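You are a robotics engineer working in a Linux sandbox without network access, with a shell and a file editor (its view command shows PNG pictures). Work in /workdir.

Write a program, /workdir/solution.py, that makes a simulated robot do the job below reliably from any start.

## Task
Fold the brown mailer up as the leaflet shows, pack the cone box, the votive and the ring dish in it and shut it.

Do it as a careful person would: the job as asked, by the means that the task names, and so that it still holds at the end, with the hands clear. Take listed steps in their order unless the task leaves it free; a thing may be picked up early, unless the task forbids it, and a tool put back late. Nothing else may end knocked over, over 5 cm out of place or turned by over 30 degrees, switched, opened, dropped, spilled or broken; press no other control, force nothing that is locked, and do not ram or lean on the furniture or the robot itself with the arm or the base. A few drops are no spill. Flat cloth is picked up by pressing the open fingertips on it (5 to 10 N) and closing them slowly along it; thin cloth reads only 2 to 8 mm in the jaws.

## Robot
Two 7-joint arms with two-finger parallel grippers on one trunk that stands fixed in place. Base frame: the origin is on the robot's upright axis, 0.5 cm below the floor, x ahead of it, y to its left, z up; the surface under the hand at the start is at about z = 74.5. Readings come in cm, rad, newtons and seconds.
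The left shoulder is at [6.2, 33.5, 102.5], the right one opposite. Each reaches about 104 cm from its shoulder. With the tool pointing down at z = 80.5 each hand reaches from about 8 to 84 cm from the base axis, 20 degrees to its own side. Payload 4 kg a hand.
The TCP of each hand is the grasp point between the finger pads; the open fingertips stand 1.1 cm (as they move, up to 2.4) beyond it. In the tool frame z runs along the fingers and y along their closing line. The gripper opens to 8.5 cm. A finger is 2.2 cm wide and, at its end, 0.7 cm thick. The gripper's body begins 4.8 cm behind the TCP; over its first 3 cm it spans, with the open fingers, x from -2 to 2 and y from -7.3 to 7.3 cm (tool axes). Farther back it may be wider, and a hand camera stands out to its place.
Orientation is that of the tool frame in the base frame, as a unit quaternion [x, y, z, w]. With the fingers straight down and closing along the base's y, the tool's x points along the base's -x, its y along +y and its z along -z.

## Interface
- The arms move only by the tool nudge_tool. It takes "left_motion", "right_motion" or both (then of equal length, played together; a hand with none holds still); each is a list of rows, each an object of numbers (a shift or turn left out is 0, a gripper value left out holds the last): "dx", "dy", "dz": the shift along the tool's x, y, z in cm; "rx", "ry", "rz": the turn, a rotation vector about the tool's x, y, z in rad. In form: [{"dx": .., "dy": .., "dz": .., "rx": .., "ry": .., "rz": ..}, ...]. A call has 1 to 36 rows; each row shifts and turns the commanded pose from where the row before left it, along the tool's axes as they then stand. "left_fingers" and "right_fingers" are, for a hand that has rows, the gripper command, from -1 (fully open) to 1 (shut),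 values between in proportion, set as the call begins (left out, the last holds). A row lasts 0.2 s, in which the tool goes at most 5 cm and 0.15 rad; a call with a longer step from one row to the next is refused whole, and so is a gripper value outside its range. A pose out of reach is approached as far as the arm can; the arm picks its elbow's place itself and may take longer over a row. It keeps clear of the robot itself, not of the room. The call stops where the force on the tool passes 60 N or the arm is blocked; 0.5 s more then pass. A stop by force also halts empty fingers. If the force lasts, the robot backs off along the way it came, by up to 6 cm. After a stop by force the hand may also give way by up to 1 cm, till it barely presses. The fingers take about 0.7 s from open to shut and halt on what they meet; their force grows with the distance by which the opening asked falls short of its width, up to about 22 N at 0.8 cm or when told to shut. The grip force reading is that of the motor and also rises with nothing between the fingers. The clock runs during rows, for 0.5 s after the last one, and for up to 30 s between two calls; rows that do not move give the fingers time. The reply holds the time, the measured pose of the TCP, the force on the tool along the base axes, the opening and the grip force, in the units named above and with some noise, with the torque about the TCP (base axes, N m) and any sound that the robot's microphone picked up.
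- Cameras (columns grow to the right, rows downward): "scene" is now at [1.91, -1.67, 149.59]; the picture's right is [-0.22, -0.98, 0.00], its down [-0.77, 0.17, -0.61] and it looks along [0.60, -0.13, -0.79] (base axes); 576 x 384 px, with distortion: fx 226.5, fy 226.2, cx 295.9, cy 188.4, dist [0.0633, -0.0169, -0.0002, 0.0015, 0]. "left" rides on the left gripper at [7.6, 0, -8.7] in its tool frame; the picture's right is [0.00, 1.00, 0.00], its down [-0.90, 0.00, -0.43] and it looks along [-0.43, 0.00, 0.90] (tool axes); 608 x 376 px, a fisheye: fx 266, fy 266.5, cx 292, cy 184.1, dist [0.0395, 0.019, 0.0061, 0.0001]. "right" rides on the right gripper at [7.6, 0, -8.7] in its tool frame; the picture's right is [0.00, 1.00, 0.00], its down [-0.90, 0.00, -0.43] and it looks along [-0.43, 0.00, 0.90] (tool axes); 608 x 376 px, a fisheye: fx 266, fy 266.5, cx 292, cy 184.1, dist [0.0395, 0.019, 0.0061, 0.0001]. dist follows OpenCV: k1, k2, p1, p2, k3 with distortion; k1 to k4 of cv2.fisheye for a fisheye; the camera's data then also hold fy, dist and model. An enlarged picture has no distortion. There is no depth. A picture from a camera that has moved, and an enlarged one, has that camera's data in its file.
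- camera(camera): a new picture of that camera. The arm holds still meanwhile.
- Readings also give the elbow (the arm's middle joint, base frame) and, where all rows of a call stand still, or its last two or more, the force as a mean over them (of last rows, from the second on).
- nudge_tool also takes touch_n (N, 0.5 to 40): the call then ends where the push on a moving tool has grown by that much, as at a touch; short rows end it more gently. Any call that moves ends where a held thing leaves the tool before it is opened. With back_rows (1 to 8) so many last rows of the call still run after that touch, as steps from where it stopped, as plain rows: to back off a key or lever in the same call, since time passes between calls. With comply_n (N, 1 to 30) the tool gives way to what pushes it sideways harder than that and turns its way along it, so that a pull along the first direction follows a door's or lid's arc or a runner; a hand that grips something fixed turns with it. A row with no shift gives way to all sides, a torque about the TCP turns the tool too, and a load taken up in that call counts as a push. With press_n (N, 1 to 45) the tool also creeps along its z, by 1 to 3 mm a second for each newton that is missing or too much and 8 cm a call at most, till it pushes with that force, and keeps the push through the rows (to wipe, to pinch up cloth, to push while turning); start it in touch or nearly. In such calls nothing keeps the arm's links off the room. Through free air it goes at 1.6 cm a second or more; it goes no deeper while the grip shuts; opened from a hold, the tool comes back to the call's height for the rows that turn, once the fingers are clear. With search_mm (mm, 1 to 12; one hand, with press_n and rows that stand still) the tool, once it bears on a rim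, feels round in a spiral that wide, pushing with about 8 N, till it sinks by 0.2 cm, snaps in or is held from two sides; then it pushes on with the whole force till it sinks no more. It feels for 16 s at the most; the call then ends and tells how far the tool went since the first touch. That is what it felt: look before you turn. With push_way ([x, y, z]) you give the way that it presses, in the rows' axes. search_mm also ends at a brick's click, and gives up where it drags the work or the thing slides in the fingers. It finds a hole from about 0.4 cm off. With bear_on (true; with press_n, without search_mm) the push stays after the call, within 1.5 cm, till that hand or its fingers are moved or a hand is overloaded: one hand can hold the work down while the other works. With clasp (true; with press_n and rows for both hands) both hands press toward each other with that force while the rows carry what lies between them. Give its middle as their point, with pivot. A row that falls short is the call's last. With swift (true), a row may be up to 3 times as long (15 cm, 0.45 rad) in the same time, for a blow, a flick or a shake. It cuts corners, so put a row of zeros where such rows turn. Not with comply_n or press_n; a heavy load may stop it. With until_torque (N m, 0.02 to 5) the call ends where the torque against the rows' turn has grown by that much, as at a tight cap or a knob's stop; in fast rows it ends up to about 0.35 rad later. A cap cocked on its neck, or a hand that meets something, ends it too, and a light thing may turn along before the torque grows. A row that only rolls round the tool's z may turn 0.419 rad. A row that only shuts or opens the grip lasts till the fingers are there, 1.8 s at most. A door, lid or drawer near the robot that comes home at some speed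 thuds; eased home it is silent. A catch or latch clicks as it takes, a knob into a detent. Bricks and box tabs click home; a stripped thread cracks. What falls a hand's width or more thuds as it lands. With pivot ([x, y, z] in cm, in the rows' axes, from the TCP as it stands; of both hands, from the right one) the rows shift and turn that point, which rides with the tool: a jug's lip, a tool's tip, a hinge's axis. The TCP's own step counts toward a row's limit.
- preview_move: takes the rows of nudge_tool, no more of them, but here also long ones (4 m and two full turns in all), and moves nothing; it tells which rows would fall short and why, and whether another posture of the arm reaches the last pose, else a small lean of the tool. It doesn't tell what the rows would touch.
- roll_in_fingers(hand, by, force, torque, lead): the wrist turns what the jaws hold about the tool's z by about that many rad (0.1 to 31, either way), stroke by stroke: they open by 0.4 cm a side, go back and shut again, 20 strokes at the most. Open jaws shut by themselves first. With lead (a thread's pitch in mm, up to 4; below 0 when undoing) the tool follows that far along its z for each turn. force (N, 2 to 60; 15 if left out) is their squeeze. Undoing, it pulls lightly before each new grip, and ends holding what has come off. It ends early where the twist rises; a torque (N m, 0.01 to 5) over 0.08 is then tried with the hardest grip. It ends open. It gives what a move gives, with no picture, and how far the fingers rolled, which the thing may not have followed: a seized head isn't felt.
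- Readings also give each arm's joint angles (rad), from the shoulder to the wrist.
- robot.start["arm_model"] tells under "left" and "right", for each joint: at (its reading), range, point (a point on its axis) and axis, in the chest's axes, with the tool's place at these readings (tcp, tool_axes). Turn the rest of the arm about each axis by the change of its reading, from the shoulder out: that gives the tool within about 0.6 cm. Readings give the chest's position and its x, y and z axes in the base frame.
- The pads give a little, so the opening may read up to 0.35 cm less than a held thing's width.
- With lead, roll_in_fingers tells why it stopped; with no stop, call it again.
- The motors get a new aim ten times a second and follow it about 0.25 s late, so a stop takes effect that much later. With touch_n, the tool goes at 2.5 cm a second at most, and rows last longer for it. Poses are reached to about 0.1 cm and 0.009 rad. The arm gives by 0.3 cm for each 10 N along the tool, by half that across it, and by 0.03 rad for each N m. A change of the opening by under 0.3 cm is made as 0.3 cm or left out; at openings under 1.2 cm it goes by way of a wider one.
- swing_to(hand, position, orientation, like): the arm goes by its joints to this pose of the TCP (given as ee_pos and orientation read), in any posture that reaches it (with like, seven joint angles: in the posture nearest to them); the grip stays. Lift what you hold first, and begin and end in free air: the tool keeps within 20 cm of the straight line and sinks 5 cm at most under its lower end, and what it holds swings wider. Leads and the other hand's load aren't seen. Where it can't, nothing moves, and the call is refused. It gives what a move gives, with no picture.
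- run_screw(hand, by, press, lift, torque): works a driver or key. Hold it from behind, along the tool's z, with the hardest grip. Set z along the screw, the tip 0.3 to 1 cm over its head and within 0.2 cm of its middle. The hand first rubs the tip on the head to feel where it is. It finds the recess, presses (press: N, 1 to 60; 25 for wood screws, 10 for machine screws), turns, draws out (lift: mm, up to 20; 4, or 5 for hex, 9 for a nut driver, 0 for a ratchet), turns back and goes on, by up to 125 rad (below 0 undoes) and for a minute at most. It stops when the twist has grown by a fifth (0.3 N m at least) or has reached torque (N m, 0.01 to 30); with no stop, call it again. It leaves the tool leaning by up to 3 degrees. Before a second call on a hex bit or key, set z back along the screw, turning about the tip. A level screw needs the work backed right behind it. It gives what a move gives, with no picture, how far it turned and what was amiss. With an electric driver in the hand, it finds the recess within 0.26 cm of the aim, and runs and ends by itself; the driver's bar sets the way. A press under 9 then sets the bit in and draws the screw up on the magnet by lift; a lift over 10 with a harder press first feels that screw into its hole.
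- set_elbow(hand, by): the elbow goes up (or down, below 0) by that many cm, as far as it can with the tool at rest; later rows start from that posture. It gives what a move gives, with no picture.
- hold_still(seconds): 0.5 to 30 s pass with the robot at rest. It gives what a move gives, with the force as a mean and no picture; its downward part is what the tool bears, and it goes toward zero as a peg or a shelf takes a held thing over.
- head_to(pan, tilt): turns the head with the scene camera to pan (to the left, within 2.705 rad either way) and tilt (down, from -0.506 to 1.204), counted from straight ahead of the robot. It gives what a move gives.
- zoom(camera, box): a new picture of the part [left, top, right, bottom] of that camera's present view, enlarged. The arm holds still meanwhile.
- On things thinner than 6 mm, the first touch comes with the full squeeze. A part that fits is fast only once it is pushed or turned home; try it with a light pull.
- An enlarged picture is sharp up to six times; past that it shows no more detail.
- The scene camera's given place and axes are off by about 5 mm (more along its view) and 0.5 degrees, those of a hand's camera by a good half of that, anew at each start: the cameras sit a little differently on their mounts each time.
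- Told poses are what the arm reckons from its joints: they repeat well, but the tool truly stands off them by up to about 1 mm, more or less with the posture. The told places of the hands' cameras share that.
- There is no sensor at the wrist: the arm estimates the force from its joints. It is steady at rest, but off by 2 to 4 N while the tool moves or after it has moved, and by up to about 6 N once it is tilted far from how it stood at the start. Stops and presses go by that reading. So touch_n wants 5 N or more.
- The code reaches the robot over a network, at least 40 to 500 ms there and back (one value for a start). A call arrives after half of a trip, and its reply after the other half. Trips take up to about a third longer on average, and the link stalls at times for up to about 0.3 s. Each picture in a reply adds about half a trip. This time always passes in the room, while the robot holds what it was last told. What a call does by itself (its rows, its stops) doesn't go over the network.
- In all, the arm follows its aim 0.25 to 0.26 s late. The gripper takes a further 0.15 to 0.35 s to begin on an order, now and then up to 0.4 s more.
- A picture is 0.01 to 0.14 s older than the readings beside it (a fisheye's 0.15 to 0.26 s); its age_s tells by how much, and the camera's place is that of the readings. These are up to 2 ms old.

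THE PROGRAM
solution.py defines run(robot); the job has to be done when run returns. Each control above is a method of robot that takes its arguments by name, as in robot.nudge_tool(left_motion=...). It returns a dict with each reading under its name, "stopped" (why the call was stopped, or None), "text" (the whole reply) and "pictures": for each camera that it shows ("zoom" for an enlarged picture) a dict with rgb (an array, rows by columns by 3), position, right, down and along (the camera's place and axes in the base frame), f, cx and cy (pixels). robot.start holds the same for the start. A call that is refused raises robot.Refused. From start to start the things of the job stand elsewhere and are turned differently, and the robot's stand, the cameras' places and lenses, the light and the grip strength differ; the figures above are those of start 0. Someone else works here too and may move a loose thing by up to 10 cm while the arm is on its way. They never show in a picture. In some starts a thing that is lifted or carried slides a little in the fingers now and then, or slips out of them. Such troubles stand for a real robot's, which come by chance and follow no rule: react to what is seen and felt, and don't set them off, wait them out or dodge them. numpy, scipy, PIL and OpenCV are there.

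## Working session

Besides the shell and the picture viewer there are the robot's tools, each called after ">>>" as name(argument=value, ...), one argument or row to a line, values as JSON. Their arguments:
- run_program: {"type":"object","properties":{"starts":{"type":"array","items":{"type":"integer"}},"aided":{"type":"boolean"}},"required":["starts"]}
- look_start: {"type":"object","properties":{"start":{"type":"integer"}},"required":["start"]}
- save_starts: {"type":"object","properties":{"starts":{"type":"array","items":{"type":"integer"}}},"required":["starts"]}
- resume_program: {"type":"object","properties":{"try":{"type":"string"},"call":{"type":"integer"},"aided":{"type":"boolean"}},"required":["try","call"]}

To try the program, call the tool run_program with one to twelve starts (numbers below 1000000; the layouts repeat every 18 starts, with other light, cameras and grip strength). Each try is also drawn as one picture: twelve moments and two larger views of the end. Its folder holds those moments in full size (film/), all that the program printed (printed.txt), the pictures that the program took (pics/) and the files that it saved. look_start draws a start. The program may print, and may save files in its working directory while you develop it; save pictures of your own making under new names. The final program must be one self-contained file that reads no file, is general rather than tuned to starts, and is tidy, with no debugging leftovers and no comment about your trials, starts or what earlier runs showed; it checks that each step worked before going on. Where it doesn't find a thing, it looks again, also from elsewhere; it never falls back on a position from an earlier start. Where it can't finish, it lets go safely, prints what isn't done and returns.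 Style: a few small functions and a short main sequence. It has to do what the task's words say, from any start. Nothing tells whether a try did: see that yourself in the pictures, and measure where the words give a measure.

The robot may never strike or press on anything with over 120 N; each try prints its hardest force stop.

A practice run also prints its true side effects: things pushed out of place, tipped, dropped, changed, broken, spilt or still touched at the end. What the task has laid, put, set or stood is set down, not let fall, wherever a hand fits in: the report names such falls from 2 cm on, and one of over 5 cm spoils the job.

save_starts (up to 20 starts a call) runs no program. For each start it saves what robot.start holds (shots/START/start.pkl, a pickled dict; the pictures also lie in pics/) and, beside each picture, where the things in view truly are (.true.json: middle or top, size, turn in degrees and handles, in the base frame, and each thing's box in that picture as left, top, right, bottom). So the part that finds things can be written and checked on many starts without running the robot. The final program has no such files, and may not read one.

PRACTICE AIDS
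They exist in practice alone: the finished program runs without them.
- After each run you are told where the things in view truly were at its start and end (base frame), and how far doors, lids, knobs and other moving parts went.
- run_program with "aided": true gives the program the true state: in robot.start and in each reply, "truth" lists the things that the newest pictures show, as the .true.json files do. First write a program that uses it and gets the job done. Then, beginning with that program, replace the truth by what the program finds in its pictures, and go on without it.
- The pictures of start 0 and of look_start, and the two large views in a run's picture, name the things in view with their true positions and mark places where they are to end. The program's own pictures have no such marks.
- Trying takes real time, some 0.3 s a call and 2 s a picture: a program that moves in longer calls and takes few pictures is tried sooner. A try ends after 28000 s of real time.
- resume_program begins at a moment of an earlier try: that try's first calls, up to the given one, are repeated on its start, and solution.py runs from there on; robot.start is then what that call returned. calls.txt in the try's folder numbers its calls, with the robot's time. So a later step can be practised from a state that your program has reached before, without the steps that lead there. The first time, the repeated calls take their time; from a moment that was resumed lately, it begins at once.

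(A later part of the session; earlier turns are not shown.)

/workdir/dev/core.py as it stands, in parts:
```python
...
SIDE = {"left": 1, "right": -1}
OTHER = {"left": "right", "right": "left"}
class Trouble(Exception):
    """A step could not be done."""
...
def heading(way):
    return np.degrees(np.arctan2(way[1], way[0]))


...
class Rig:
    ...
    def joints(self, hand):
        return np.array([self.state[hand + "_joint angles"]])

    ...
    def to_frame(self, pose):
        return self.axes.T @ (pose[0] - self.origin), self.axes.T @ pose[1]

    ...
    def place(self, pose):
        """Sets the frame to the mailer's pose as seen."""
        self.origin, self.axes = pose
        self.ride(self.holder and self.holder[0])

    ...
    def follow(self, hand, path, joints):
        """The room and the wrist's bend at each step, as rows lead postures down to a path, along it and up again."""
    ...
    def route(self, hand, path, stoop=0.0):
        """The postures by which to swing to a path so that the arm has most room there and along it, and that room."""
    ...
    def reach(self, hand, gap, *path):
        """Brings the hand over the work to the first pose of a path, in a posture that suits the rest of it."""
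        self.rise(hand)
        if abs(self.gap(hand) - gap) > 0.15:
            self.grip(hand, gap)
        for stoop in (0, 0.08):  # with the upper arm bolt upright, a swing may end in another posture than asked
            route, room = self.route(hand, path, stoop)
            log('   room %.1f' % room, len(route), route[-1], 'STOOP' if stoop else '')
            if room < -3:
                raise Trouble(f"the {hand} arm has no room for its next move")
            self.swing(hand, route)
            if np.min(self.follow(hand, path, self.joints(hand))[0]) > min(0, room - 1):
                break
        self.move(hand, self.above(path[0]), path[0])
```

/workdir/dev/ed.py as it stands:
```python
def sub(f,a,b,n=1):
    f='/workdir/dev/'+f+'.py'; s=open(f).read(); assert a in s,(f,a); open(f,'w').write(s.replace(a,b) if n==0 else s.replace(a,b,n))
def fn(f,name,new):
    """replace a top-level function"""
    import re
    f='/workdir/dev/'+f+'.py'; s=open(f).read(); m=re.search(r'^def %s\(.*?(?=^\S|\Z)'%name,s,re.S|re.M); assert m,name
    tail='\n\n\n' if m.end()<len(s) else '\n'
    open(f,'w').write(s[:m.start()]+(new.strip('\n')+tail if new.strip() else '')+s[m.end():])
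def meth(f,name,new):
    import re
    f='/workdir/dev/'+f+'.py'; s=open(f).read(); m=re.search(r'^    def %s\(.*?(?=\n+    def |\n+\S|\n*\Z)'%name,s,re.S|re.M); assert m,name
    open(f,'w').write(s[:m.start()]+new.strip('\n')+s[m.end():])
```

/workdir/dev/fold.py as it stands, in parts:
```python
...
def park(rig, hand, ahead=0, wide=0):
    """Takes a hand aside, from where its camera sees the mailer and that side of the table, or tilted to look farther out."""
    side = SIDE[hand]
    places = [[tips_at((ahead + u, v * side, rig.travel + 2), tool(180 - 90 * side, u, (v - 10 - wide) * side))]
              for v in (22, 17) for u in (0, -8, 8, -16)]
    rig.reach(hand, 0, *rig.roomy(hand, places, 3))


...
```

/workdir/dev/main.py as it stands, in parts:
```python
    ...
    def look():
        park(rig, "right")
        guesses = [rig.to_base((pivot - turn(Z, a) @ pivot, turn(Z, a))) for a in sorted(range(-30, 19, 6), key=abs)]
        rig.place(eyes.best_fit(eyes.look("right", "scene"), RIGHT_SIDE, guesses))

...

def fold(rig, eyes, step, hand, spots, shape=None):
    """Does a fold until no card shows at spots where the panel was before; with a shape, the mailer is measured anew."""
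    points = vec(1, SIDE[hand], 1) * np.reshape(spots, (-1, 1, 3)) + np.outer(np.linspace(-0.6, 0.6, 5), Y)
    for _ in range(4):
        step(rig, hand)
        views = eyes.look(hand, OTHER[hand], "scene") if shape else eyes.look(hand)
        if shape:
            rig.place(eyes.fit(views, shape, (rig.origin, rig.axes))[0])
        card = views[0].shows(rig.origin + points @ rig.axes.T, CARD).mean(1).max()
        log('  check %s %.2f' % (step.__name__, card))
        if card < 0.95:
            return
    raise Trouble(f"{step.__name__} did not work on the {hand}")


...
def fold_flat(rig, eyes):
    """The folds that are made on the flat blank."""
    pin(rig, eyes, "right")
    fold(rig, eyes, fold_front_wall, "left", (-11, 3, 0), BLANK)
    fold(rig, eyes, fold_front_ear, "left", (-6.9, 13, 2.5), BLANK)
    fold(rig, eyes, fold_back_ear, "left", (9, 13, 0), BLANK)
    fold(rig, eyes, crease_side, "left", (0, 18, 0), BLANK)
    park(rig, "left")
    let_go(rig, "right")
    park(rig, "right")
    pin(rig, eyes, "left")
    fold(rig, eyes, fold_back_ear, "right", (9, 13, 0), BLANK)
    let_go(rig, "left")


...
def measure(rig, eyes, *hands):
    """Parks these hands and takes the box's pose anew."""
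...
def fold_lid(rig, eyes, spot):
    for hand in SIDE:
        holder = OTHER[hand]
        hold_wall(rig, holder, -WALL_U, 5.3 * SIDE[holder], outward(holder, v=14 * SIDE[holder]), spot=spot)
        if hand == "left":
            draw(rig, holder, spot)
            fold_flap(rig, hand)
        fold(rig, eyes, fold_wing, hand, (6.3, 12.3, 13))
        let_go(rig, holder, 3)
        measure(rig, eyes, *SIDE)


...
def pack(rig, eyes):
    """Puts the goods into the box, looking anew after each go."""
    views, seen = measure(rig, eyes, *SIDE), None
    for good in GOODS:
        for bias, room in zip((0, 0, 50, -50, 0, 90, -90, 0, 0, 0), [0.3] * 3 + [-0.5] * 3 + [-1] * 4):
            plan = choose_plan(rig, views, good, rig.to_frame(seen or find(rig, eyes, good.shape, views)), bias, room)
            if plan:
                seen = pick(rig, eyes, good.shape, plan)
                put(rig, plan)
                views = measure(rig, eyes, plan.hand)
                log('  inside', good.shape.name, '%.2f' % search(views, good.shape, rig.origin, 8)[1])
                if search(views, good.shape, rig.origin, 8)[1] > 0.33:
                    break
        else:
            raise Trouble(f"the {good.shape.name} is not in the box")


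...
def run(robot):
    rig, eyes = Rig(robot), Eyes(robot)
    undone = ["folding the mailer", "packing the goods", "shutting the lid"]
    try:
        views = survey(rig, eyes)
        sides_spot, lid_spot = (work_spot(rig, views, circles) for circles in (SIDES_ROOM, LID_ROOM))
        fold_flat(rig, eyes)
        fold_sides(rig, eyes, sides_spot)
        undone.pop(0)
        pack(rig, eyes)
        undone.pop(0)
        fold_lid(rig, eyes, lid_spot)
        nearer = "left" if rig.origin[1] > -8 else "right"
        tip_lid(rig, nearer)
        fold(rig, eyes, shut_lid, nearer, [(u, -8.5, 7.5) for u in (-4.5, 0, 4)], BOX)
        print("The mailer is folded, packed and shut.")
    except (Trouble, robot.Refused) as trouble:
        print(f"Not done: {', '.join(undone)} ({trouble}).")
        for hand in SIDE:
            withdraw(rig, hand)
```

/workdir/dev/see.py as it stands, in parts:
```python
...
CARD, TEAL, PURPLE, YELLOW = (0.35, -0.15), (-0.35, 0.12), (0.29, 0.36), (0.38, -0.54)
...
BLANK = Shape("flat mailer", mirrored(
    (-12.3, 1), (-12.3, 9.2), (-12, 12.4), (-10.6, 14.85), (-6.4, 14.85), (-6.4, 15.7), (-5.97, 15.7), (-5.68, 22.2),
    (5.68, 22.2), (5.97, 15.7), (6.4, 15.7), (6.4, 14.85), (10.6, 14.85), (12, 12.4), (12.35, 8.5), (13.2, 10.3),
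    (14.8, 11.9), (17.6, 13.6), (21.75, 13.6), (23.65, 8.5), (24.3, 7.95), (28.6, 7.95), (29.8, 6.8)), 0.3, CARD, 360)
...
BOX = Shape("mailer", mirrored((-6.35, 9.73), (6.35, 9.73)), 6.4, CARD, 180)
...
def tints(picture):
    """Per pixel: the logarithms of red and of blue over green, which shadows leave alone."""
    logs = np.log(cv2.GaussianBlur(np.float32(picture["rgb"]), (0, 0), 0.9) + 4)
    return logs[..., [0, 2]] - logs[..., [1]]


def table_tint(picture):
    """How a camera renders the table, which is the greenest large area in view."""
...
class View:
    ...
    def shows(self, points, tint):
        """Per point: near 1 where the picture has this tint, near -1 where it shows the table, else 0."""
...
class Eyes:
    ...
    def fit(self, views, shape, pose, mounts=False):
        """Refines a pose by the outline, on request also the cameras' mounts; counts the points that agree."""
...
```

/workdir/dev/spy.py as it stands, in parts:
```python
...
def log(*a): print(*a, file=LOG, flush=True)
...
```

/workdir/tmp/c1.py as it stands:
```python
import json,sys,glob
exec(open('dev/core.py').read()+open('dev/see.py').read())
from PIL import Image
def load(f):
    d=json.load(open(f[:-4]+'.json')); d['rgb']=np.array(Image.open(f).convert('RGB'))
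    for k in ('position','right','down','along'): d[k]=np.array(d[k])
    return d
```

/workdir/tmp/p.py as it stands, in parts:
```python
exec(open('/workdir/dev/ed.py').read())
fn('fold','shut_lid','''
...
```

View /workdir/tmp/a.png

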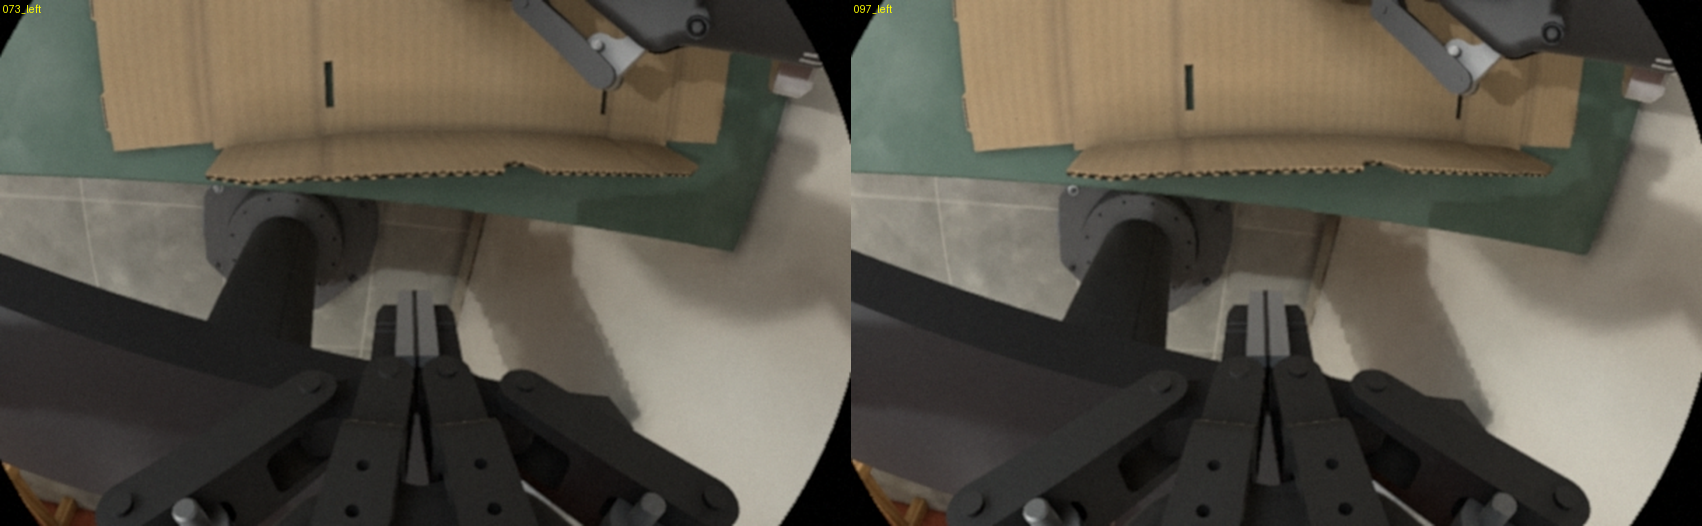

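```bash
cd /workdir && python3 - <<'E'
exec(open('/workdir/tmp/c1.py').read())
import re
for d in sorted(glob.glob('runs/09[1]_start*')+glob.glob('runs/08[67]_start*')):
    fs=sorted(glob.glob(d+'/pics/*_left.png'))
    if len(fs)<6: continue
    t=table_tint(load(fs[0]))
    p=load(fs[4]); T=tints(p)-t
    size=np.hypot(*CARD); al=(T@CARD)/size**2; off=(T[...,0]*CARD[1]-T[...,1]*CARD[0])/size
    c=al[20:70,260:330]; 
    ok=(np.abs(off)<0.11)&(p['rgb'].sum(2)>120)
    f=al[170:215,60:560][ok[170:215,60:560]]
    print(d[5:], 'card %.2f..%.2f off %.2f'%(*np.percentile(c,[5,95]),np.median(off[20:70,260:330])), 'floor', np.percentile(f,[50,90,99]).round(2))
E
```

```text
086_start101 card 0.92..0.96 off 0.01 floor [0.56 0.78 0.87]
086_start107 card 0.91..0.95 off 0.02 floor [0.03 0.51 0.68]
086_start46 card 0.91..0.96 off 0.00 floor [-0.01  0.56  0.68]
086_start48 card 0.88..0.94 off 0.01 floor [-0.03  0.05  0.53]
086_start72 card 0.92..0.96 off 0.02 floor [0.01 0.31 0.53]
086_start80 card 0.91..0.95 off 0.01 floor [0.02 0.08 0.19]
086_start85 card 0.93..0.98 off 0.02 floor [0.03 0.58 0.68]
086_start86 card 0.92..0.99 off 0.02 floor [0.   0.52 0.67]
086_start88 card 0.93..0.99 off 0.01 floor [0.05 0.67 0.8 ]
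086_start91 card 0.96..1.00 off 0.03 floor [0.02 0.49 0.52]
086_start94 card 0.90..0.94 off 0.01 floor [0.01 0.58 0.89]
086_start97 card 0.90..0.95 off 0.00 floor [-0.02  0.6   0.77]
087_start107 card 0.91..0.96 off 0.02 floor [0.03 0.51 0.67]
087_start110 card 0.93..0.98 off 0.02 floor [0.49 0.71 0.81]
087_start114 card 0.89..0.96 off 0.02 floor [-0.01  0.08  0.47]
087_start117 card 0.91..1.01 off 0.02 floor [0.   0.47 0.63]
087_start121 card 0.90..1.01 off 0.01 floor [-0.    0.59  0.67]
087_start123 card 0.95..0.99 off 0.02 floor [0.53 0.71 0.88]
087_start48 card 0.88..0.94 off 0.01 floor [-0.03  0.05  0.53]
087_start72 card 0.92..0.96 off 0.02 floor [0.01 0.19 0.53]
087_start80 card 0.91..0.95 off 0.01 floor [0.02 0.08 0.18]
087_start85 card 0.93..0.98 off 0.02 floor [0.03 0.59 0.68]
087_start86 card 0.92..0.99 off 0.02 floor [0.01 0.51 0.67]
087_start88 card 0.93..0.99 off 0.01 floor [0.05 0.67 0.79]
091_start110 card 0.92..0.97 off 0.02 floor [0.49 0.72 0.82]
091_start124 card 0.93..0.97 off 0.01 floor [0.03 0.57 0.71]
091_start125 card 0.95..1.02 off 0.03 floor [0.04 0.53 0.71]
091_start127 card 0.94..1.00 off 0.04 floor [-0.03  0.48  0.51]
091_start129 card 0.94..0.97 off 0.02 floor [0.   0.13 0.51]
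091_start130 card 0.92..0.97 off 0.02 floor [0.04 0.66 0.86]
091_start131 card 0.92..0.97 off 0.02 floor [0.03 0.54 0.77]
091_start133 card 0.93..0.98 off 0.02 floor [0.02 0.56 0.78]
091_start136 card 0.90..0.96 off 0.02 floor [0.03 0.64 0.82]
091_start137 card 0.94..0.99 off 0.03 floor [0.55 0.77 0.83]
091_start80 card 0.90..0.94 off 0.01 floor [0.02 0.08 0.18]
091_start88 card 0.93..0.99 off 0.01 floor [0.04 0.67 0.8 ]
```

```bash
cd /workdir && grep "check shut_lid 0\.[2-9]" runs/09*_start*/log.txt runs/08[67]_start*/log.txt; python3 - <<'E'
import glob,subprocess
from PIL import Image
ds=subprocess.getoutput('grep -l "check shut_lid 0\\.[2-9]" runs/09*_start*/log.txt runs/08[67]_start*/log.txt').split()
ims=[]
for d in ds:
    fs=sorted(glob.glob(d[:-8]+'/pics/*.png')); ims.append(Image.open(fs[-3])); print(fs[-3])
W=Image.new('RGB',(1216,752))
for k,i in enumerate(ims[:4]): W.paste(i,(608*(k%2),376*(k//2)))
W.save('tmp/a.png')
E
```

```text
runs/091_start124/log.txt:  check shut_lid 0.29
runs/091_start127/log.txt:  check shut_lid 0.66
runs/091_start136/log.txt:  check shut_lid 0.58
runs/091_start88/log.txt:  check shut_lid 0.40
runs/091_start124/pics/613_right.png
runs/091_start127/pics/687_right.png
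runs/091_start136/pics/597_right.png
runs/091_start88/pics/648_right.png
```

View /workdir/tmp/a.png

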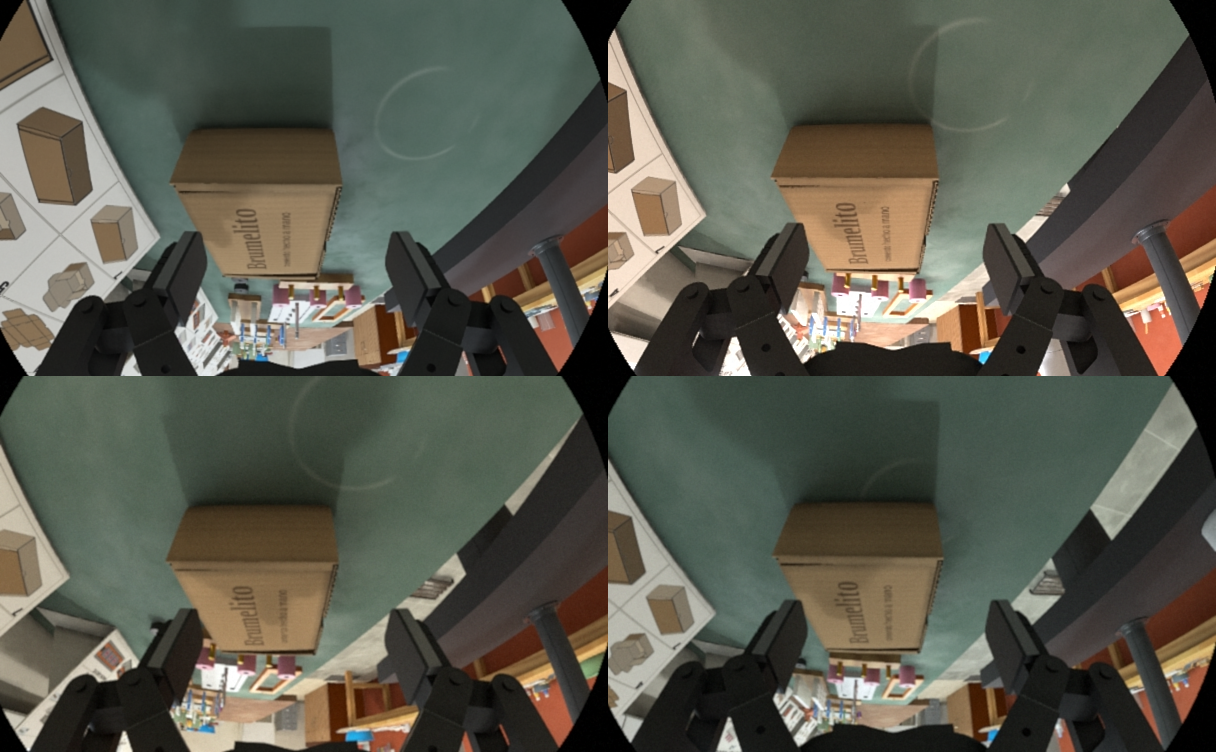

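```bash
cd /workdir && python3 - <<'E'
exec(open('/workdir/dev/ed.py').read())
fn('main','fold','''def fold(rig, eyes, step, hand, spots, shape=None):
    """Does a fold until card covers no group of spots where the panel was before; with a shape, the mailer is measured anew."""
    points = np.array(spots, ndmin=3) * (1, SIDE[hand], 1)
    for _ in range(4):
        step(rig, hand)
        views = eyes.look(hand, OTHER[hand], "scene") if shape else eyes.look(hand)
        if shape:
            rig.place(eyes.fit(views, shape, (rig.origin, rig.axes))[0])
        log('  check', step.__name__, views[0].shows(rig.origin + points @ rig.axes.T, CARD).ravel())
        if views[0].shows(rig.origin + points @ rig.axes.T, CARD).min(1).max() < 0.9:
            return
    raise Trouble(f"{step.__name__} did not work on the {hand}")
''')
sub('main','fold_front_wall, "left", (-11, 3, 0), BLANK)','fold_front_wall, "left", [(-11, v, 0) for v in (-7, -3, 3, 7)], BLANK)')
sub('main','[(u, -8.5, 7.5) for u in (-4.5, 0, 4)], BOX)','[[(u, -8.5, z) for z in (7.2, 7.6, 8)] for u in (-4.5, 0, 4)], BOX)')
sub('main','views = measure(rig, eyes, plan.hand)','views = measure(rig, eyes, plan.hand)')
fn('main','measure','''def measure(rig, eyes, first="left"):
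    """Parks both hands and takes the box's pose anew."""
    for hand in (first, OTHER[first]):
        park(rig, hand)
    views = eyes.look()
    pose, count = eyes.fit(views, BOX, (rig.origin, rig.axes))
    log('  box', rig.to_frame(pose)[0], heading(rig.to_frame(pose)[1][:, 0]), count)
    if count > 40:
        rig.place(pose)
    return views
''')
s=open('dev/main.py').read().replace('measure(rig, eyes, *SIDE)','measure(rig, eyes)'); open('dev/main.py','w').write(s)
sub('core','if np.min(self.follow(hand, path, self.joints(hand))[0]) > min(0, room - 1):','if abs(route[-1][1]) > 0.08 or np.min(self.follow(hand, path, self.joints(hand))[0]) > min(0, room - 1):')
E
grep -n "measure(" dev/main.py; ls tmp/*.py | tr '\n' ' '; ls shots; cat dev/d18 dev/e
```

```text
174:def measure(rig, eyes, first="left"):
195:        measure(rig, eyes)
207:    views, seen = measure(rig, eyes), None
214:                views = measure(rig, eyes, plan.hand)
tmp/c1.py tmp/c2.py tmp/c3.py tmp/c4.py tmp/c5.py tmp/c6.py tmp/c7.py tmp/c8.py tmp/core_old.py tmp/d1.py tmp/d10.py tmp/d2.py tmp/d3.py tmp/d4.py tmp/d5.py tmp/d6.py tmp/d7.py tmp/d8.py tmp/d9.py tmp/e.py tmp/e1.py tmp/fold_073.py tmp/fold_old.py tmp/fx.py tmp/fz.py tmp/g1.py tmp/lay.py tmp/p.py tmp/q.py tmp/v1.py tmp/v2.py tmp/v3.py tmp/v4.py tmp/v5.py tmp/v6.py tmp/v7.py tmp/w1.py tmp/w2.py 0
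1
10
11
12
13
14
15
16
17
2
3
4
5
6
7
8
9
#!/bin/bash
cd /workdir; export OMP_NUM_THREADS=1; python3 tmp/d7.py 0 1 2 3 4 5 6 7 8 > tmp/o0 2>&1 & python3 tmp/d7.py 9 10 11 12 13 14 15 16 17 > tmp/o1 2>&1; wait; cat tmp/o0 tmp/o1 | sed 's/\. / /g; s/\.\]/]/g; s/\[ */[/g; s/  */ /g'
#!/bin/bash
# end states of a run
if [ -z "$1" ]; then n=$(ls /workdir/runs | cut -d_ -f1 | sort -n | tail -1); else n=$(printf %03d $((10#$1))); fi
for d in /workdir/runs/${n}_start*; do echo "${d##*start}: $(grep END $d/log.txt | grep -oE ' (l|tf|fw|lwt|rwt|ring|voti|cone)=[^ ]*' | tr -d '\n') | $(grep -E '  check' $d/log.txt | awk '$3>0{printf "%s %s; ",$2,$3}') | pk $(grep -c 'close look' $d/log.txt) th $(grep -c thud $d/log.txt) tabs $(grep -c 'press_tabs W' $d/log.txt) minroom $(grep '   room' $d/log.txt | awk '{print $2}' | sort -n | head -1) $(grep -oE 'STOOP|the [a-z ]* leant[^N]*N|Trouble.*|REFUSED.{50}|Error.*' $d/log.txt | head -4 | tr '\n' ';')"; done
```

```bash
cd /workdir && ls runs/091_start130; cat runs/091_start130/*.txt 2>/dev/null | grep -i "drain" | head -10 | cut -c1-300; for s in 130 131; do grep -n "slide by\|  box " runs/091_start$s/log.txt | head -8; done
```

```text
calls.txt
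film
film.png
joints.txt
log.txt
pics
printed.txt
solution.py
203:  slide by [2.99 8.93 0.  ] 22.530374605957526
209:  slide by [-1.35  1.13  0.  ] -6.997343572657571
215:  slide by [-0.21  0.14  0.  ] -0.994295953451652
384:  box [-0.23 -0.05  0.  ] -0.5527267419276657 136
398:  box [0.02 0.02 0.  ] 0.14858602526403786 118
422:  box [-0.02  0.01  0.  ] 0.012415382049278228 132
447:  box [0.02 0.01 0.  ] -0.13631223266856646 123
483:  box [-0.09  0.06  0.  ] 0.48928253075954814 109
232:  slide by [ 9.12 14.88  0.  ] 18.5991325632687
239:  slide by [-1.58  1.46  0.  ] -11.71456985192918
245:  slide by [-0.41 -0.08  0.  ] 0.22678746378237283
413:  box [-0.27  0.07  0.  ] 0.40436340502236046 198
437:  box [-0. -0.  0.] -0.07768919341463384 198
462:  box [-0. -0.  0.] -0.0025555554837765207 200
494:  box [ 0.01 -0.    0.  ] 0.13436400742898677 198
506:  slide by [-1.37  0.08  0.  ] -0.18956124664833693
```

```bash
cd /workdir && cat > dev/final <<'E'
#!/bin/bash
cd /workdir; cat dev/core.py dev/see.py dev/fold.py dev/pack.py dev/main.py | grep -vE "^\s*log\(" > solution.py; python3 -m py_compile solution.py; wc solution.py; grep -n "log(" solution.py
E
chmod +x dev/final; dev/final; python3 -m pyflakes solution.py 2>&1 | head; cat tmp/v7.py | head -40; ls shots/3 shots/3/pics
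```

```text
 1086  6334 49961 solution.py
353:    logs = np.log(cv2.GaussianBlur(np.float32(picture["rgb"]), (0, 0), 0.9) + 4)
python3.13: No module named pyflakes
exec(open('/workdir/dev/dry.py').read())
from PIL import Image
def load(f):
    p=json.load(open(f[:-4]+'.json')); p['rgb']=np.array(Image.open(f).convert('RGB')); return p
class R: start={'pictures':{c:load(f'runs/070_start0/pics/000_{c}.png') for c in CAMERAS}}
e=Eyes(R); e.mounts[:]=np.array([[-0.12, 0.04, -0.29, 0.21, -0.07, 0.08], [-0.3, 0.03, 0.48, 0.03, -0.0, 0.16], [0.31, 0.01, 0.09, -0.02, 0.49, 0.38]])/[1,1,1,57,57,57]
F=sorted(glob.glob('runs/070_start0/pics/*.png'))
V=lambda fs:[e.view(f[:-4].split('_')[-1],load(f)) for f in fs]

for i in range(len(F)-2):
    if [f[-8:-4] for f in F[i:i+3]]==['left','ight','cene'] and i<46:
        v=V(F[i:i+3]); print(F[i][-12:-9], *[f'{s.name[:4]} {p[0][:2].round()} {sc:.2f}/{search(v,s,vec(55.5,-10.4,74.4),8)[1]:.2f}' for s in (BLANK,RING_DISH,VOTIVE,CONE_BOX) for p,sc in [search(v,s,vec(50,0,74.4))]])
for n in range(18):
    g=setup(n); e=Eyes(g.robot)
    print(n,*[f'{s.name[:4]} {np.linalg.norm(p[0][:2]-g.T[s.name.replace("flat","brown")]["centre"][:2]):.1f} {sc:.2f}' for s in (BLANK,RING_DISH,VOTIVE,CONE_BOX) for p,sc in [search(e.first,s,vec(50,0,74.5) if s is BLANK else g.origin)]])
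shots/3:
pics
start.pkl

shots/3/pics:
000_left.json
000_left.png
000_left.true.json
000_right.json
000_right.png
000_right.true.json
000_scene.json
000_scene.png
000_scene.true.json
```

>>> run_program(
  starts=[200,201,202,203,204,205,206,207,208,209,210,211],
)

```text
start 200: the program ran to its end; ended at 872 s after 335 calls; force stops 1, the hardest at 60 N; side effects: none; picture: runs/092_start200/film.png
truly, at the start (base frame, cm): brown mailer middle [39.8, -21.0, 73.7], turned -97.0 degrees; cone box middle [55.8, -46.1, 74.5], turned 127.0 degrees; brown mailer inside top [40.2, -21.1, 73.8], turned -97.0 degrees; votive middle [68.1, 9.2, 74.6], turned 174.0 degrees; ring dish middle [70.2, -41.7, 74.4], turned -87.0 degrees; brown mailer left inner wall middle [42.0, -1.8, 73.7], turned to 0.0 degrees (shut 90.0, open 0.0); brown mailer left wall top middle [41.7, -5.1, 73.7], turned to 0.0 degrees (shut 90.0, open 0.0); brown mailer left outer wall middle [41.3, -8.5, 73.7], turned to 0.0 degrees (shut 90.0, open 0.0); brown mailer left front ear middle [32.2, -8.1, 73.7], turned to -0.0 degrees (shut 90.0, open 0.0); drain pin middle [43.6, 15.3, 76.3], turned -88.0 degrees; drain pin middle [48.4, 15.5, 76.3], turned -88.0 degrees; brown mailer right wall top middle [38.0, -37.0, 73.7], turned to 0.0 degrees (shut 90.0, open 0.0); brown mailer right inner wall middle [37.6, -40.3, 73.7], turned to 0.0 degrees (shut 90.0, open 0.0); brown mailer right outer wall middle [38.4, -33.6, 73.7], turned to 0.0 degrees (shut 90.0, open 0.0); brown mailer left back ear middle [50.2, -10.2, 73.7], turned to 0.0 degrees (shut 90.0, open 0.0); pin block middle [48.4, 15.5, 74.6], turned -88.0 degrees
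truly, at the end (base frame, cm): brown mailer middle [55.2, -4.7, 73.7], turned -80.0 degrees; cone box middle [55.8, -46.1, 74.5], turned 127.0 degrees; brown mailer inside top [55.6, -4.6, 73.8], turned -80.0 degrees; ring dish middle [70.2, -41.7, 74.4], turned -87.0 degrees; brown mailer right inner wall middle [57.2, -16.0, 82.4], turned to 46.3 degrees (shut 90.0, open 0.0); brown mailer left inner wall middle [52.5, 11.6, 80.3], turned to 24.0 degrees (shut 90.0, open 0.0); brown mailer left lid wing middle [68.2, 8.4, 82.1], turned to 0.0 degrees (shut 90.0, open 0.0); brown mailer left back ear middle [59.9, 5.4, 77.7], turned to 92.1 degrees (shut 90.0, open 0.0); brown mailer right front ear middle [51.9, -14.6, 77.5], turned to 89.3 degrees (shut 90.0, open 0.0); brown mailer left wall top middle [52.8, 9.9, 77.5], turned to 0.9 degrees (shut 90.0, open 0.0); brown mailer left front ear middle [48.7, 3.8, 77.5], turned to 85.0 degrees (shut 90.0, open 0.0); brown mailer lid middle [69.9, -2.2, 82.1], turned to -1.1 degrees (shut 90.0, open 0.0); brown mailer tuck flap middle [76.1, -1.1, 88.0], turned to -0.0 degrees (shut 90.0, open 0.0); brown mailer right outer wall middle [57.1, -15.5, 76.4], turned to 61.8 degrees (shut 90.0, open 0.0); brown mailer right back ear middle [63.0, -12.7, 77.7], turned to 91.0 degrees (shut 90.0, open 0.0); brown mailer left outer wall middle [53.2, 7.2, 75.5], turned to 36.6 degrees (shut 90.0, open 0.0)
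truly, parts that move: brown mailer left inner wall turns from 90 (shut) to 0 (open) degrees: 0 at the start, 0 to 50.3 on the way, 24 at the end; brown mailer left wall top turns from 90 (shut) to 0 (open) degrees: 0 at the start, 0 to 10.6 on the way, 0.9 at the end; brown mailer left outer wall turns from 90 (shut) to 0 (open) degrees: 0 at the start, 0 to 85.3 on the way, 36.6 at the end; brown mailer left front ear turns from 90 (shut) to 0 (open) degrees: -0 at the start, -0.7 to 146.8 on the way, 85 at the end; brown mailer right wall top turns from 90 (shut) to 0 (open) degrees: 0 at the start, 0 to 15.5 on the way, 5 at the end; brown mailer right inner wall turns from 90 (shut) to 0 (open) degrees: 0 at the start, 0 to 79.9 on the way, 46.3 at the end; brown mailer right outer wall turns from 90 (shut) to 0 (open) degrees: 0 at the start, 0 to 110.7 on the way, 61.8 at the end; brown mailer left back ear turns from 90 (shut) to 0 (open) degrees: 0 at the start, 0 to 157.5 on the way, 92.1 at the end
Not done: folding the mailer, packing the goods, shutting the lid (the right side's tabs did not click home).

start 201: the program ran to its end; ended at 1237 s after 548 calls; force stops 0; side effects: none; picture: runs/092_start201/film.png
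truly, at the start (base frame, cm): brown mailer middle [47.5, -6.5, 75.1], turned -77.0 degrees; cone box middle [65.1, -30.7, 76.0], turned -91.0 degrees; brown mailer inside top [47.9, -6.4, 75.3], turned -77.0 degrees; votive middle [73.3, 18.2, 76.1], turned 12.0 degrees; ring dish middle [73.1, -26.3, 75.9], turned 15.0 degrees; brown mailer right inner wall middle [51.7, -25.4, 75.1], turned to 0.0 degrees (shut 90.0, open 0.0); brown mailer right wall top middle [51.0, -22.1, 75.1], turned to 0.0 degrees (shut 90.0, open 0.0); brown mailer right outer wall middle [50.3, -18.8, 75.1], turned to 0.0 degrees (shut 90.0, open 0.0); brown mailer right front ear middle [41.3, -20.2, 75.1], turned to -0.0 degrees (shut 90.0, open 0.0); brown mailer left wall top middle [44.0, 9.2, 75.1], turned to 0.0 degrees (shut 90.0, open 0.0); brown mailer left inner wall middle [43.3, 12.4, 75.1], turned to 0.0 degrees (shut 90.0, open 0.0); brown mailer left outer wall middle [44.8, 5.9, 75.1], turned to 0.0 degrees (shut 90.0, open 0.0); brown mailer right back ear middle [59.0, -16.2, 75.1], turned to 0.0 degrees (shut 90.0, open 0.0); drain pin middle [43.5, 25.4, 77.8], turned -85.0 degrees; brown mailer left back ear middle [53.8, 7.2, 75.1], turned to 0.0 degrees (shut 90.0, open 0.0); drain pin middle [48.3, 25.8, 77.8], turned -85.0 degrees
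truly, at the end (base frame, cm): brown mailer left wall top middle [52.9, 4.4, 81.3], turned to 81.2 degrees (shut 90.0, open 0.0); brown mailer left outer wall middle [52.9, 4.7, 78.2], turned to 89.6 degrees (shut 90.0, open 0.0); brown mailer left lid wing middle [53.1, 3.5, 78.7], turned to 93.6 degrees (shut 90.0, open 0.0); brown mailer left inner wall middle [53.0, 4.0, 78.3], turned to 98.1 degrees (shut 90.0, open 0.0); brown mailer lid middle [54.6, -4.7, 81.0], turned to 91.0 degrees (shut 90.0, open 0.0); brown mailer front wall middle [48.5, -5.8, 78.1], turned to 89.1 degrees (shut 90.0, open 0.0); brown mailer tuck flap middle [48.8, -5.8, 78.1], turned to 88.6 degrees (shut 90.0, open 0.0); brown mailer back wall middle [60.6, -3.6, 78.2], turned to 91.3 degrees (shut 90.0, open 0.0); drain pin middle [48.3, 25.8, 77.8], turned -85.0 degrees; drain pin middle [43.5, 25.4, 77.8], turned -85.0 degrees; drain pin middle [53.0, 26.3, 77.8], turned -85.0 degrees; pin block middle [48.3, 25.8, 76.1], turned -85.0 degrees; brown mailer right wall top middle [56.3, -13.8, 81.3], turned to 81.4 degrees (shut 90.0, open 0.0); brown mailer right lid wing middle [56.1, -13.0, 78.7], turned to 91.2 degrees (shut 90.0, open 0.0); brown mailer right inner wall middle [56.2, -13.4, 78.3], turned to 97.9 degrees (shut 90.0, open 0.0); brown mailer right outer wall middle [56.4, -14.1, 78.2], turned to 89.6 degrees (shut 90.0, open 0.0)
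truly, parts that move: brown mailer right inner wall turns from 90 (shut) to 0 (open) degrees: 0 at the start, 0 to 120.9 on the way, 97.9 at the end; brown mailer right wall top turns from 90 (shut) to 0 (open) degrees: 0 at the start, -0.2 to 85.6 on the way, 81.4 at the end; brown mailer right outer wall turns from 90 (shut) to 0 (open) degrees: 0 at the start, 0 to 90.4 on the way, 89.6 at the end; brown mailer right front ear turns from 90 (shut) to 0 (open) degrees: -0 at the start, -4.6 to 146.1 on the way, 89.5 at the end; brown mailer left wall top turns from 90 (shut) to 0 (open) degrees: 0 at the start, 0 to 82.6 on the way, 81.2 at the end; brown mailer left inner wall turns from 90 (shut) to 0 (open) degrees: 0 at the start, 0 to 135.3 on the way, 98.1 at the end; brown mailer left outer wall turns from 90 (shut) to 0 (open) degrees: 0 at the start, 0 to 90.5 on the way, 89.6 at the end; brown mailer right back ear turns from 90 (shut) to 0 (open) degrees: 0 at the start, 0 to 156.1 on the way, 89.5 at the end
The mailer is folded, packed and shut.

start 202: the program ran to its end; ended at 1313 s after 584 calls; force stops 0; side effects: none; picture: runs/092_start202/film.png
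truly, at the start (base frame, cm): brown mailer middle [45.5, -16.1, 74.8], turned -107.0 degrees; cone box middle [51.3, -48.5, 75.7], turned -43.0 degrees; brown mailer inside top [45.9, -16.2, 75.0], turned -107.0 degrees; votive middle [70.4, -2.8, 75.8], turned -164.0 degrees; ring dish middle [64.6, -42.7, 75.6], turned 109.0 degrees; brown mailer left front ear middle [40.4, -2.0, 74.8], turned to -0.0 degrees (shut 90.0, open 0.0); brown mailer front wall middle [36.8, -13.4, 74.8], turned to 0.0 degrees (shut 90.0, open 0.0); brown mailer left outer wall middle [49.3, -4.0, 74.8], turned to 0.0 degrees (shut 90.0, open 0.0); drain pin middle [49.3, 11.2, 77.5], turned -101.0 degrees; brown mailer left wall top middle [50.3, -0.8, 74.8], turned to 0.0 degrees (shut 90.0, open 0.0); brown mailer left inner wall middle [51.3, 2.4, 74.8], turned to 0.0 degrees (shut 90.0, open 0.0); brown mailer right lid wing middle [59.9, -31.8, 74.8], turned to 0.0 degrees (shut 90.0, open 0.0); brown mailer right inner wall middle [39.8, -34.6, 74.8], turned to 0.0 degrees (shut 90.0, open 0.0); drain pin middle [54.0, 10.3, 77.5], turned -101.0 degrees; brown mailer right back ear middle [50.7, -30.2, 74.8], turned to 0.0 degrees (shut 90.0, open 0.0); pin block middle [54.0, 10.3, 75.8], turned -101.0 degrees
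truly, at the end (base frame, cm): brown mailer right wall top middle [55.3, -18.3, 80.9], turned to 85.4 degrees (shut 90.0, open 0.0); brown mailer right lid wing middle [55.2, -17.3, 78.4], turned to 93.5 degrees (shut 90.0, open 0.0); brown mailer right outer wall middle [55.3, -18.6, 77.9], turned to 89.6 degrees (shut 90.0, open 0.0); brown mailer right inner wall middle [55.2, -17.9, 78.0], turned to 93.9 degrees (shut 90.0, open 0.0); brown mailer lid middle [54.2, -9.1, 80.7], turned to 91.0 degrees (shut 90.0, open 0.0); brown mailer front wall middle [48.1, -9.8, 77.8], turned to 89.1 degrees (shut 90.0, open 0.0); brown mailer tuck flap middle [48.4, -9.8, 77.7], turned to 88.6 degrees (shut 90.0, open 0.0); brown mailer back wall middle [60.2, -8.4, 77.9], turned to 91.2 degrees (shut 90.0, open 0.0); drain pin middle [49.3, 11.6, 77.5], turned -103.0 degrees; drain pin middle [54.0, 10.5, 77.5], turned -103.0 degrees; brown mailer left wall top middle [53.1, 0.1, 80.9], turned to 93.4 degrees (shut 90.0, open 0.0); planter core middle [53.4, 18.0, 76.9], turned 79.0 degrees; brown mailer left lid wing middle [53.2, -0.8, 78.4], turned to 92.8 degrees (shut 90.0, open 0.0); drain pin middle [58.7, 9.5, 77.5], turned -103.0 degrees; pin block middle [54.0, 10.5, 75.8], turned -103.0 degrees; brown mailer left inner wall middle [53.2, -0.3, 77.9], turned to 86.0 degrees (shut 90.0, open 0.0)
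truly, parts that move: brown mailer left front ear turns from 90 (shut) to 0 (open) degrees: -0 at the start, -3.9 to 147.4 on the way, 89.5 at the end; brown mailer front wall turns from 90 (shut) to 0 (open) degrees: 0 at the start, 0 to 136.5 on the way, 89.1 at the end; brown mailer left outer wall turns from 90 (shut) to 0 (open) degrees: 0 at the start, 0 to 90.4 on the way, 89.6 at the end; brown mailer left wall top turns from 90 (shut) to 0 (open) degrees: 0 at the start, -0.3 to 94.7 on the way, 93.4 at the end; brown mailer left inner wall turns from 90 (shut) to 0 (open) degrees: 0 at the start, 0 to 108.4 on the way, 86 at the end; brown mailer right lid wing turns from 90 (shut) to 0 (open) degrees: 0 at the start, -1.6 to 159.2 on the way, 93.5 at the end; brown mailer right inner wall turns from 90 (shut) to 0 (open) degrees: 0 at the start, 0 to 120 on the way, 93.9 at the end; brown mailer right back ear turns from 90 (shut) to 0 (open) degrees: 0 at the start, 0 to 155.4 on the way, 89.5 at the end
The mailer is folded, packed and shut.

start 203: the program ran to its end; ended at 1450 s after 585 calls; force stops 0; side effects: none; picture: runs/092_start203/film.png
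truly, at the start (base frame, cm): brown mailer middle [45.1, -9.6, 73.6], turned -103.0 degrees; cone box middle [41.7, -38.2, 74.4], turned -147.0 degrees; brown mailer inside top [45.5, -9.7, 73.7], turned -103.0 degrees; votive middle [73.7, 4.0, 74.5], turned 145.0 degrees; ring dish middle [71.6, -35.9, 74.3], turned 98.0 degrees; drain pin middle [55.6, 20.8, 76.2], turned -90.0 degrees; drain pin middle [50.8, 20.8, 76.2], turned -90.0 degrees; brown mailer left inner wall middle [49.4, 9.3, 73.6], turned to 0.0 degrees (shut 90.0, open 0.0); brown mailer left wall top middle [48.6, 6.1, 73.6], turned to 0.0 degrees (shut 90.0, open 0.0); drain pin middle [46.0, 20.8, 76.2], turned -90.0 degrees; pin block middle [50.8, 20.8, 74.5], turned -90.0 degrees; brown mailer left outer wall middle [47.9, 2.7, 73.6], turned to 0.0 degrees (shut 90.0, open 0.0); brown mailer left back ear middle [56.6, 0.1, 73.6], turned to 0.0 degrees (shut 90.0, open 0.0); thumb nut middle [65.3, 21.3, 74.3], turned 90.0 degrees; brown mailer left front ear middle [38.9, 4.1, 73.6], turned to -0.0 degrees (shut 90.0, open 0.0); planter core middle [56.8, 28.3, 75.6], turned 90.0 degrees
truly, at the end (base frame, cm): brown mailer left wall top middle [52.5, 5.1, 79.7], turned to 86.7 degrees (shut 90.0, open 0.0); brown mailer left lid wing middle [52.6, 4.4, 77.2], turned to 89.3 degrees (shut 90.0, open 0.0); brown mailer left outer wall middle [52.4, 5.5, 76.7], turned to 89.6 degrees (shut 90.0, open 0.0); brown mailer left inner wall middle [52.5, 4.8, 76.7], turned to 92.6 degrees (shut 90.0, open 0.0); brown mailer lid middle [53.4, -4.1, 79.4], turned to 91.0 degrees (shut 90.0, open 0.0); drain pin middle [50.8, 20.8, 76.2], turned -90.0 degrees; drain pin middle [46.0,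 20.8, 76.2], turned -90.0 degrees; brown mailer front wall middle [47.2, -4.7, 76.6], turned to 89.1 degrees (shut 90.0, open 0.0); brown mailer tuck flap middle [47.5, -4.7, 76.5], turned to 88.6 degrees (shut 90.0, open 0.0); pin block middle [50.8, 20.8, 74.5], turned -90.0 degrees; drain pin middle [55.6, 20.8, 76.2], turned -90.0 degrees; brown mailer back wall middle [59.4, -3.5, 76.6], turned to 91.3 degrees (shut 90.0, open 0.0); planter core middle [48.8, 28.3, 75.6], turned 90.0 degrees; brown mailer right wall top middle [54.3, -13.3, 79.7], turned to 84.9 degrees (shut 90.0, open 0.0); planter core middle [56.8, 28.3, 75.6], turned 90.0 degrees; planter core middle [40.8, 28.3, 75.6], turned 90.0 degrees
truly, parts that move: brown mailer left inner wall turns from 90 (shut) to 0 (open) degrees: 0 at the start, 0 to 120.4 on the way, 92.6 at the end; brown mailer left wall top turns from 90 (shut) to 0 (open) degrees: 0 at the start, 0 to 88.1 on the way, 86.7 at the end; brown mailer left outer wall turns from 90 (shut) to 0 (open) degrees: 0 at the start, 0 to 90.4 on the way, 89.6 at the end; brown mailer left back ear turns from 90 (shut) to 0 (open) degrees: 0 at the start, 0 to 157.4 on the way, 89.5 at the end; brown mailer left front ear turns from 90 (shut) to 0 (open) degrees: -0 at the start, -3 to 149 on the way, 89.5 at the end; brown mailer right inner wall turns from 90 (shut) to 0 (open) degrees: 0 at the start, 0 to 120.4 on the way, 94.4 at the end; brown mailer right wall top turns from 90 (shut) to 0 (open) degrees: 0 at the start, 0 to 89.9 on the way, 84.9 at the end; brown mailer right outer wall turns from 90 (shut) to 0 (open) degrees: 0 at the start, 0 to 90.4 on the way, 89.6 at the end
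The mailer is folded, packed and shut.

start 204: the program ran to its end; ended at 462 s after 191 calls; force stops 0; side effects: none; picture: runs/092_start204/film.png
truly, at the start (base frame, cm): brown mailer middle [39.6, -19.4, 73.5], turned -88.0 degrees; cone box middle [50.7, -41.0, 74.4], turned 99.0 degrees; brown mailer inside top [40.0, -19.4, 73.7], turned -88.0 degrees; votive middle [56.5, 5.1, 74.5], turned 164.0 degrees; ring dish middle [59.7, -38.9, 74.3], turned 136.0 degrees; brown mailer right inner wall middle [40.3, -38.7, 73.5], turned to 0.0 degrees (shut 90.0, open 0.0); brown mailer right wall top middle [40.2, -35.4, 73.5], turned to 0.0 degrees (shut 90.0, open 0.0); brown mailer right outer wall middle [40.1, -32.0, 73.5], turned to 0.0 degrees (shut 90.0, open 0.0); brown mailer right front ear middle [31.0, -31.7, 73.5], turned to -0.0 degrees (shut 90.0, open 0.0); brown mailer right back ear middle [49.1, -31.1, 73.5], turned to 0.0 degrees (shut 90.0, open 0.0); brown mailer left lid wing middle [57.6, -8.0, 73.5], turned to 0.0 degrees (shut 90.0, open 0.0); brown mailer left back ear middle [48.3, -7.1, 73.5], turned to 0.0 degrees (shut 90.0, open 0.0); brown mailer left inner wall middle [38.9, 0.0, 73.5], turned to 0.0 degrees (shut 90.0, open 0.0); drain pin middle [48.7, 20.3, 76.2], turned -93.0 degrees; brown mailer left wall top middle [39.1, -3.4, 73.5], turned to 0.0 degrees (shut 90.0, open 0.0); brown mailer left outer wall middle [39.2, -6.8, 73.5], turned to 0.0 degrees (shut 90.0, open 0.0)
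truly, at the end (base frame, cm): brown mailer middle [41.6, -20.0, 77.7], turned -91.0 degrees; cone box middle [52.4, -45.9, 74.4], turned 99.0 degrees; brown mailer inside top [42.0, -20.0, 77.5], turned -91.0 degrees; votive middle [56.5, 5.1, 74.5], turned 164.0 degrees; ring dish middle [59.7, -38.9, 74.3], turned 136.0 degrees; brown mailer right front ear middle [38.2, -31.9, 84.4], turned to -0.9 degrees (shut 90.0, open 0.0); brown mailer front wall middle [38.5, -19.9, 84.5], turned to 76.8 degrees (shut 90.0, open 0.0); brown mailer left front ear middle [41.0, -10.5, 83.0], turned to 86.4 degrees (shut 90.0, open 0.0); brown mailer left inner wall middle [46.3, -3.4, 82.5], turned to 23.1 degrees (shut 90.0, open 0.0); brown mailer left wall top middle [44.4, -5.2, 80.5], turned to 0.3 degrees (shut 90.0, open 0.0); brown mailer left outer wall middle [43.0, -7.9, 79.0], turned to 36.1 degrees (shut 90.0, open 0.0); brown mailer right outer wall middle [41.4, -32.6, 77.7], turned to 0.5 degrees (shut 90.0, open 0.0); brown mailer right wall top middle [41.4, -36.0, 77.8], turned to -0.0 degrees (shut 90.0, open 0.0); brown mailer right inner wall middle [41.3, -39.3, 77.8], turned to -0.0 degrees (shut 90.0, open 0.0); brown mailer right back ear middle [48.9, -29.4, 76.3], turned to 87.7 degrees (shut 90.0, open 0.0); brown mailer left back ear middle [49.2, -10.9, 76.3], turned to 91.3 degrees (shut 90.0, open 0.0)
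truly, parts that move: brown mailer right inner wall turns from 90 (shut) to 0 (open) degrees: 0 at the start, 0 to 0 on the way, -0 at the end; brown mailer right wall top turns from 90 (shut) to 0 (open) degrees: 0 at the start, 0 to 0 on the way, -0 at the end; brown mailer right outer wall turns from 90 (shut) to 0 (open) degrees: 0 at the start, 0 to 0.6 on the way, 0.5 at the end; brown mailer right front ear turns from 90 (shut) to 0 (open) degrees: -0 at the start, -4.9 to -0 on the way, -0.9 at the end; brown mailer right back ear turns from 90 (shut) to 0 (open) degrees: 0 at the start, 0 to 155.6 on the way, 87.7 at the end; brown mailer left lid wing turns from 90 (shut) to 0 (open) degrees: 0 at the start, 0 to 0 on the way, 0 at the end; brown mailer left back ear turns from 90 (shut) to 0 (open) degrees: 0 at the start, 0 to 156.2 on the way, 91.3 at the end; brown mailer left inner wall turns from 90 (shut) to 0 (open) degrees: 0 at the start, 0 to 50.6 on the way, 23.1 at the end
Not done: folding the mailer, packing the goods, shutting the lid (the left hand was stopped: out of reach).

start 205: the program ran to its end; ended at 1433 s after 589 calls; force stops 0; side effects: none; picture: runs/092_start205/film.png
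truly, at the start (base frame, cm): brown mailer middle [47.3, -19.0, 73.9], turned -95.0 degrees; cone box middle [54.1, -47.5, 74.7], turned 7.0 degrees; brown mailer inside top [47.7, -19.0, 74.0], turned -95.0 degrees; votive middle [71.0, 9.0, 74.8], turned -123.0 degrees; ring dish middle [65.0, -42.1, 74.6], turned -172.0 degrees; brown mailer right inner wall middle [45.8, -38.3, 73.9], turned to 0.0 degrees (shut 90.0, open 0.0); brown mailer right wall top middle [46.0, -34.9, 73.9], turned to 0.0 degrees (shut 90.0, open 0.0); brown mailer right outer wall middle [46.3, -31.6, 73.9], turned to 0.0 degrees (shut 90.0, open 0.0); brown mailer right back ear middle [55.4, -31.6, 73.9], turned to 0.0 degrees (shut 90.0, open 0.0); brown mailer right front ear middle [37.3, -30.2, 73.9], turned to -0.0 degrees (shut 90.0, open 0.0); brown mailer left front ear middle [39.2, -6.3, 73.9], turned to -0.0 degrees (shut 90.0, open 0.0); brown mailer left inner wall middle [48.8, 0.4, 73.9], turned to 0.0 degrees (shut 90.0, open 0.0); brown mailer left wall top middle [48.6, -3.0, 73.9], turned to 0.0 degrees (shut 90.0, open 0.0); brown mailer left outer wall middle [48.3, -6.3, 73.9], turned to 0.0 degrees (shut 90.0, open 0.0); drain pin middle [48.3, 17.7, 76.5], turned -92.0 degrees; brown mailer right lid wing middle [64.8, -31.1, 73.9], turned to 0.0 degrees (shut 90.0, open 0.0)
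truly, at the end (base frame, cm): brown mailer left wall top middle [53.4, 4.8, 80.0], turned to 92.0 degrees (shut 90.0, open 0.0); brown mailer left outer wall middle [53.3, 5.1, 77.0], turned to 89.6 degrees (shut 90.0, open 0.0); brown mailer left lid wing middle [53.4, 3.8, 77.5], turned to 93.3 degrees (shut 90.0, open 0.0); brown mailer left inner wall middle [53.4, 4.4, 77.0], turned to 87.4 degrees (shut 90.0, open 0.0); drain pin middle [48.3, 17.7, 76.5], turned -92.0 degrees; drain pin middle [53.1, 17.5, 76.5], turned -92.0 degrees; pin block middle [53.1, 17.5, 74.8], turned -92.0 degrees; brown mailer lid middle [54.0, -4.5, 79.8], turned to 91.0 degrees (shut 90.0, open 0.0); drain pin middle [57.9, 17.3, 76.5], turned -92.0 degrees; brown mailer front wall middle [47.8, -4.9, 76.9], turned to 89.1 degrees (shut 90.0, open 0.0); brown mailer tuck flap middle [48.1, -4.9, 76.8], turned to 88.6 degrees (shut 90.0, open 0.0); brown mailer back wall middle [60.1, -4.1, 77.0], turned to 91.3 degrees (shut 90.0, open 0.0); planter core middle [51.5, 25.1, 75.9], turned 88.0 degrees; planter core middle [43.5, 25.4, 75.9], turned 88.0 degrees; planter core middle [59.4, 24.7, 75.9], turned 88.0 degrees; thumb nut middle [67.6, 17.4, 74.6], turned 88.0 degrees
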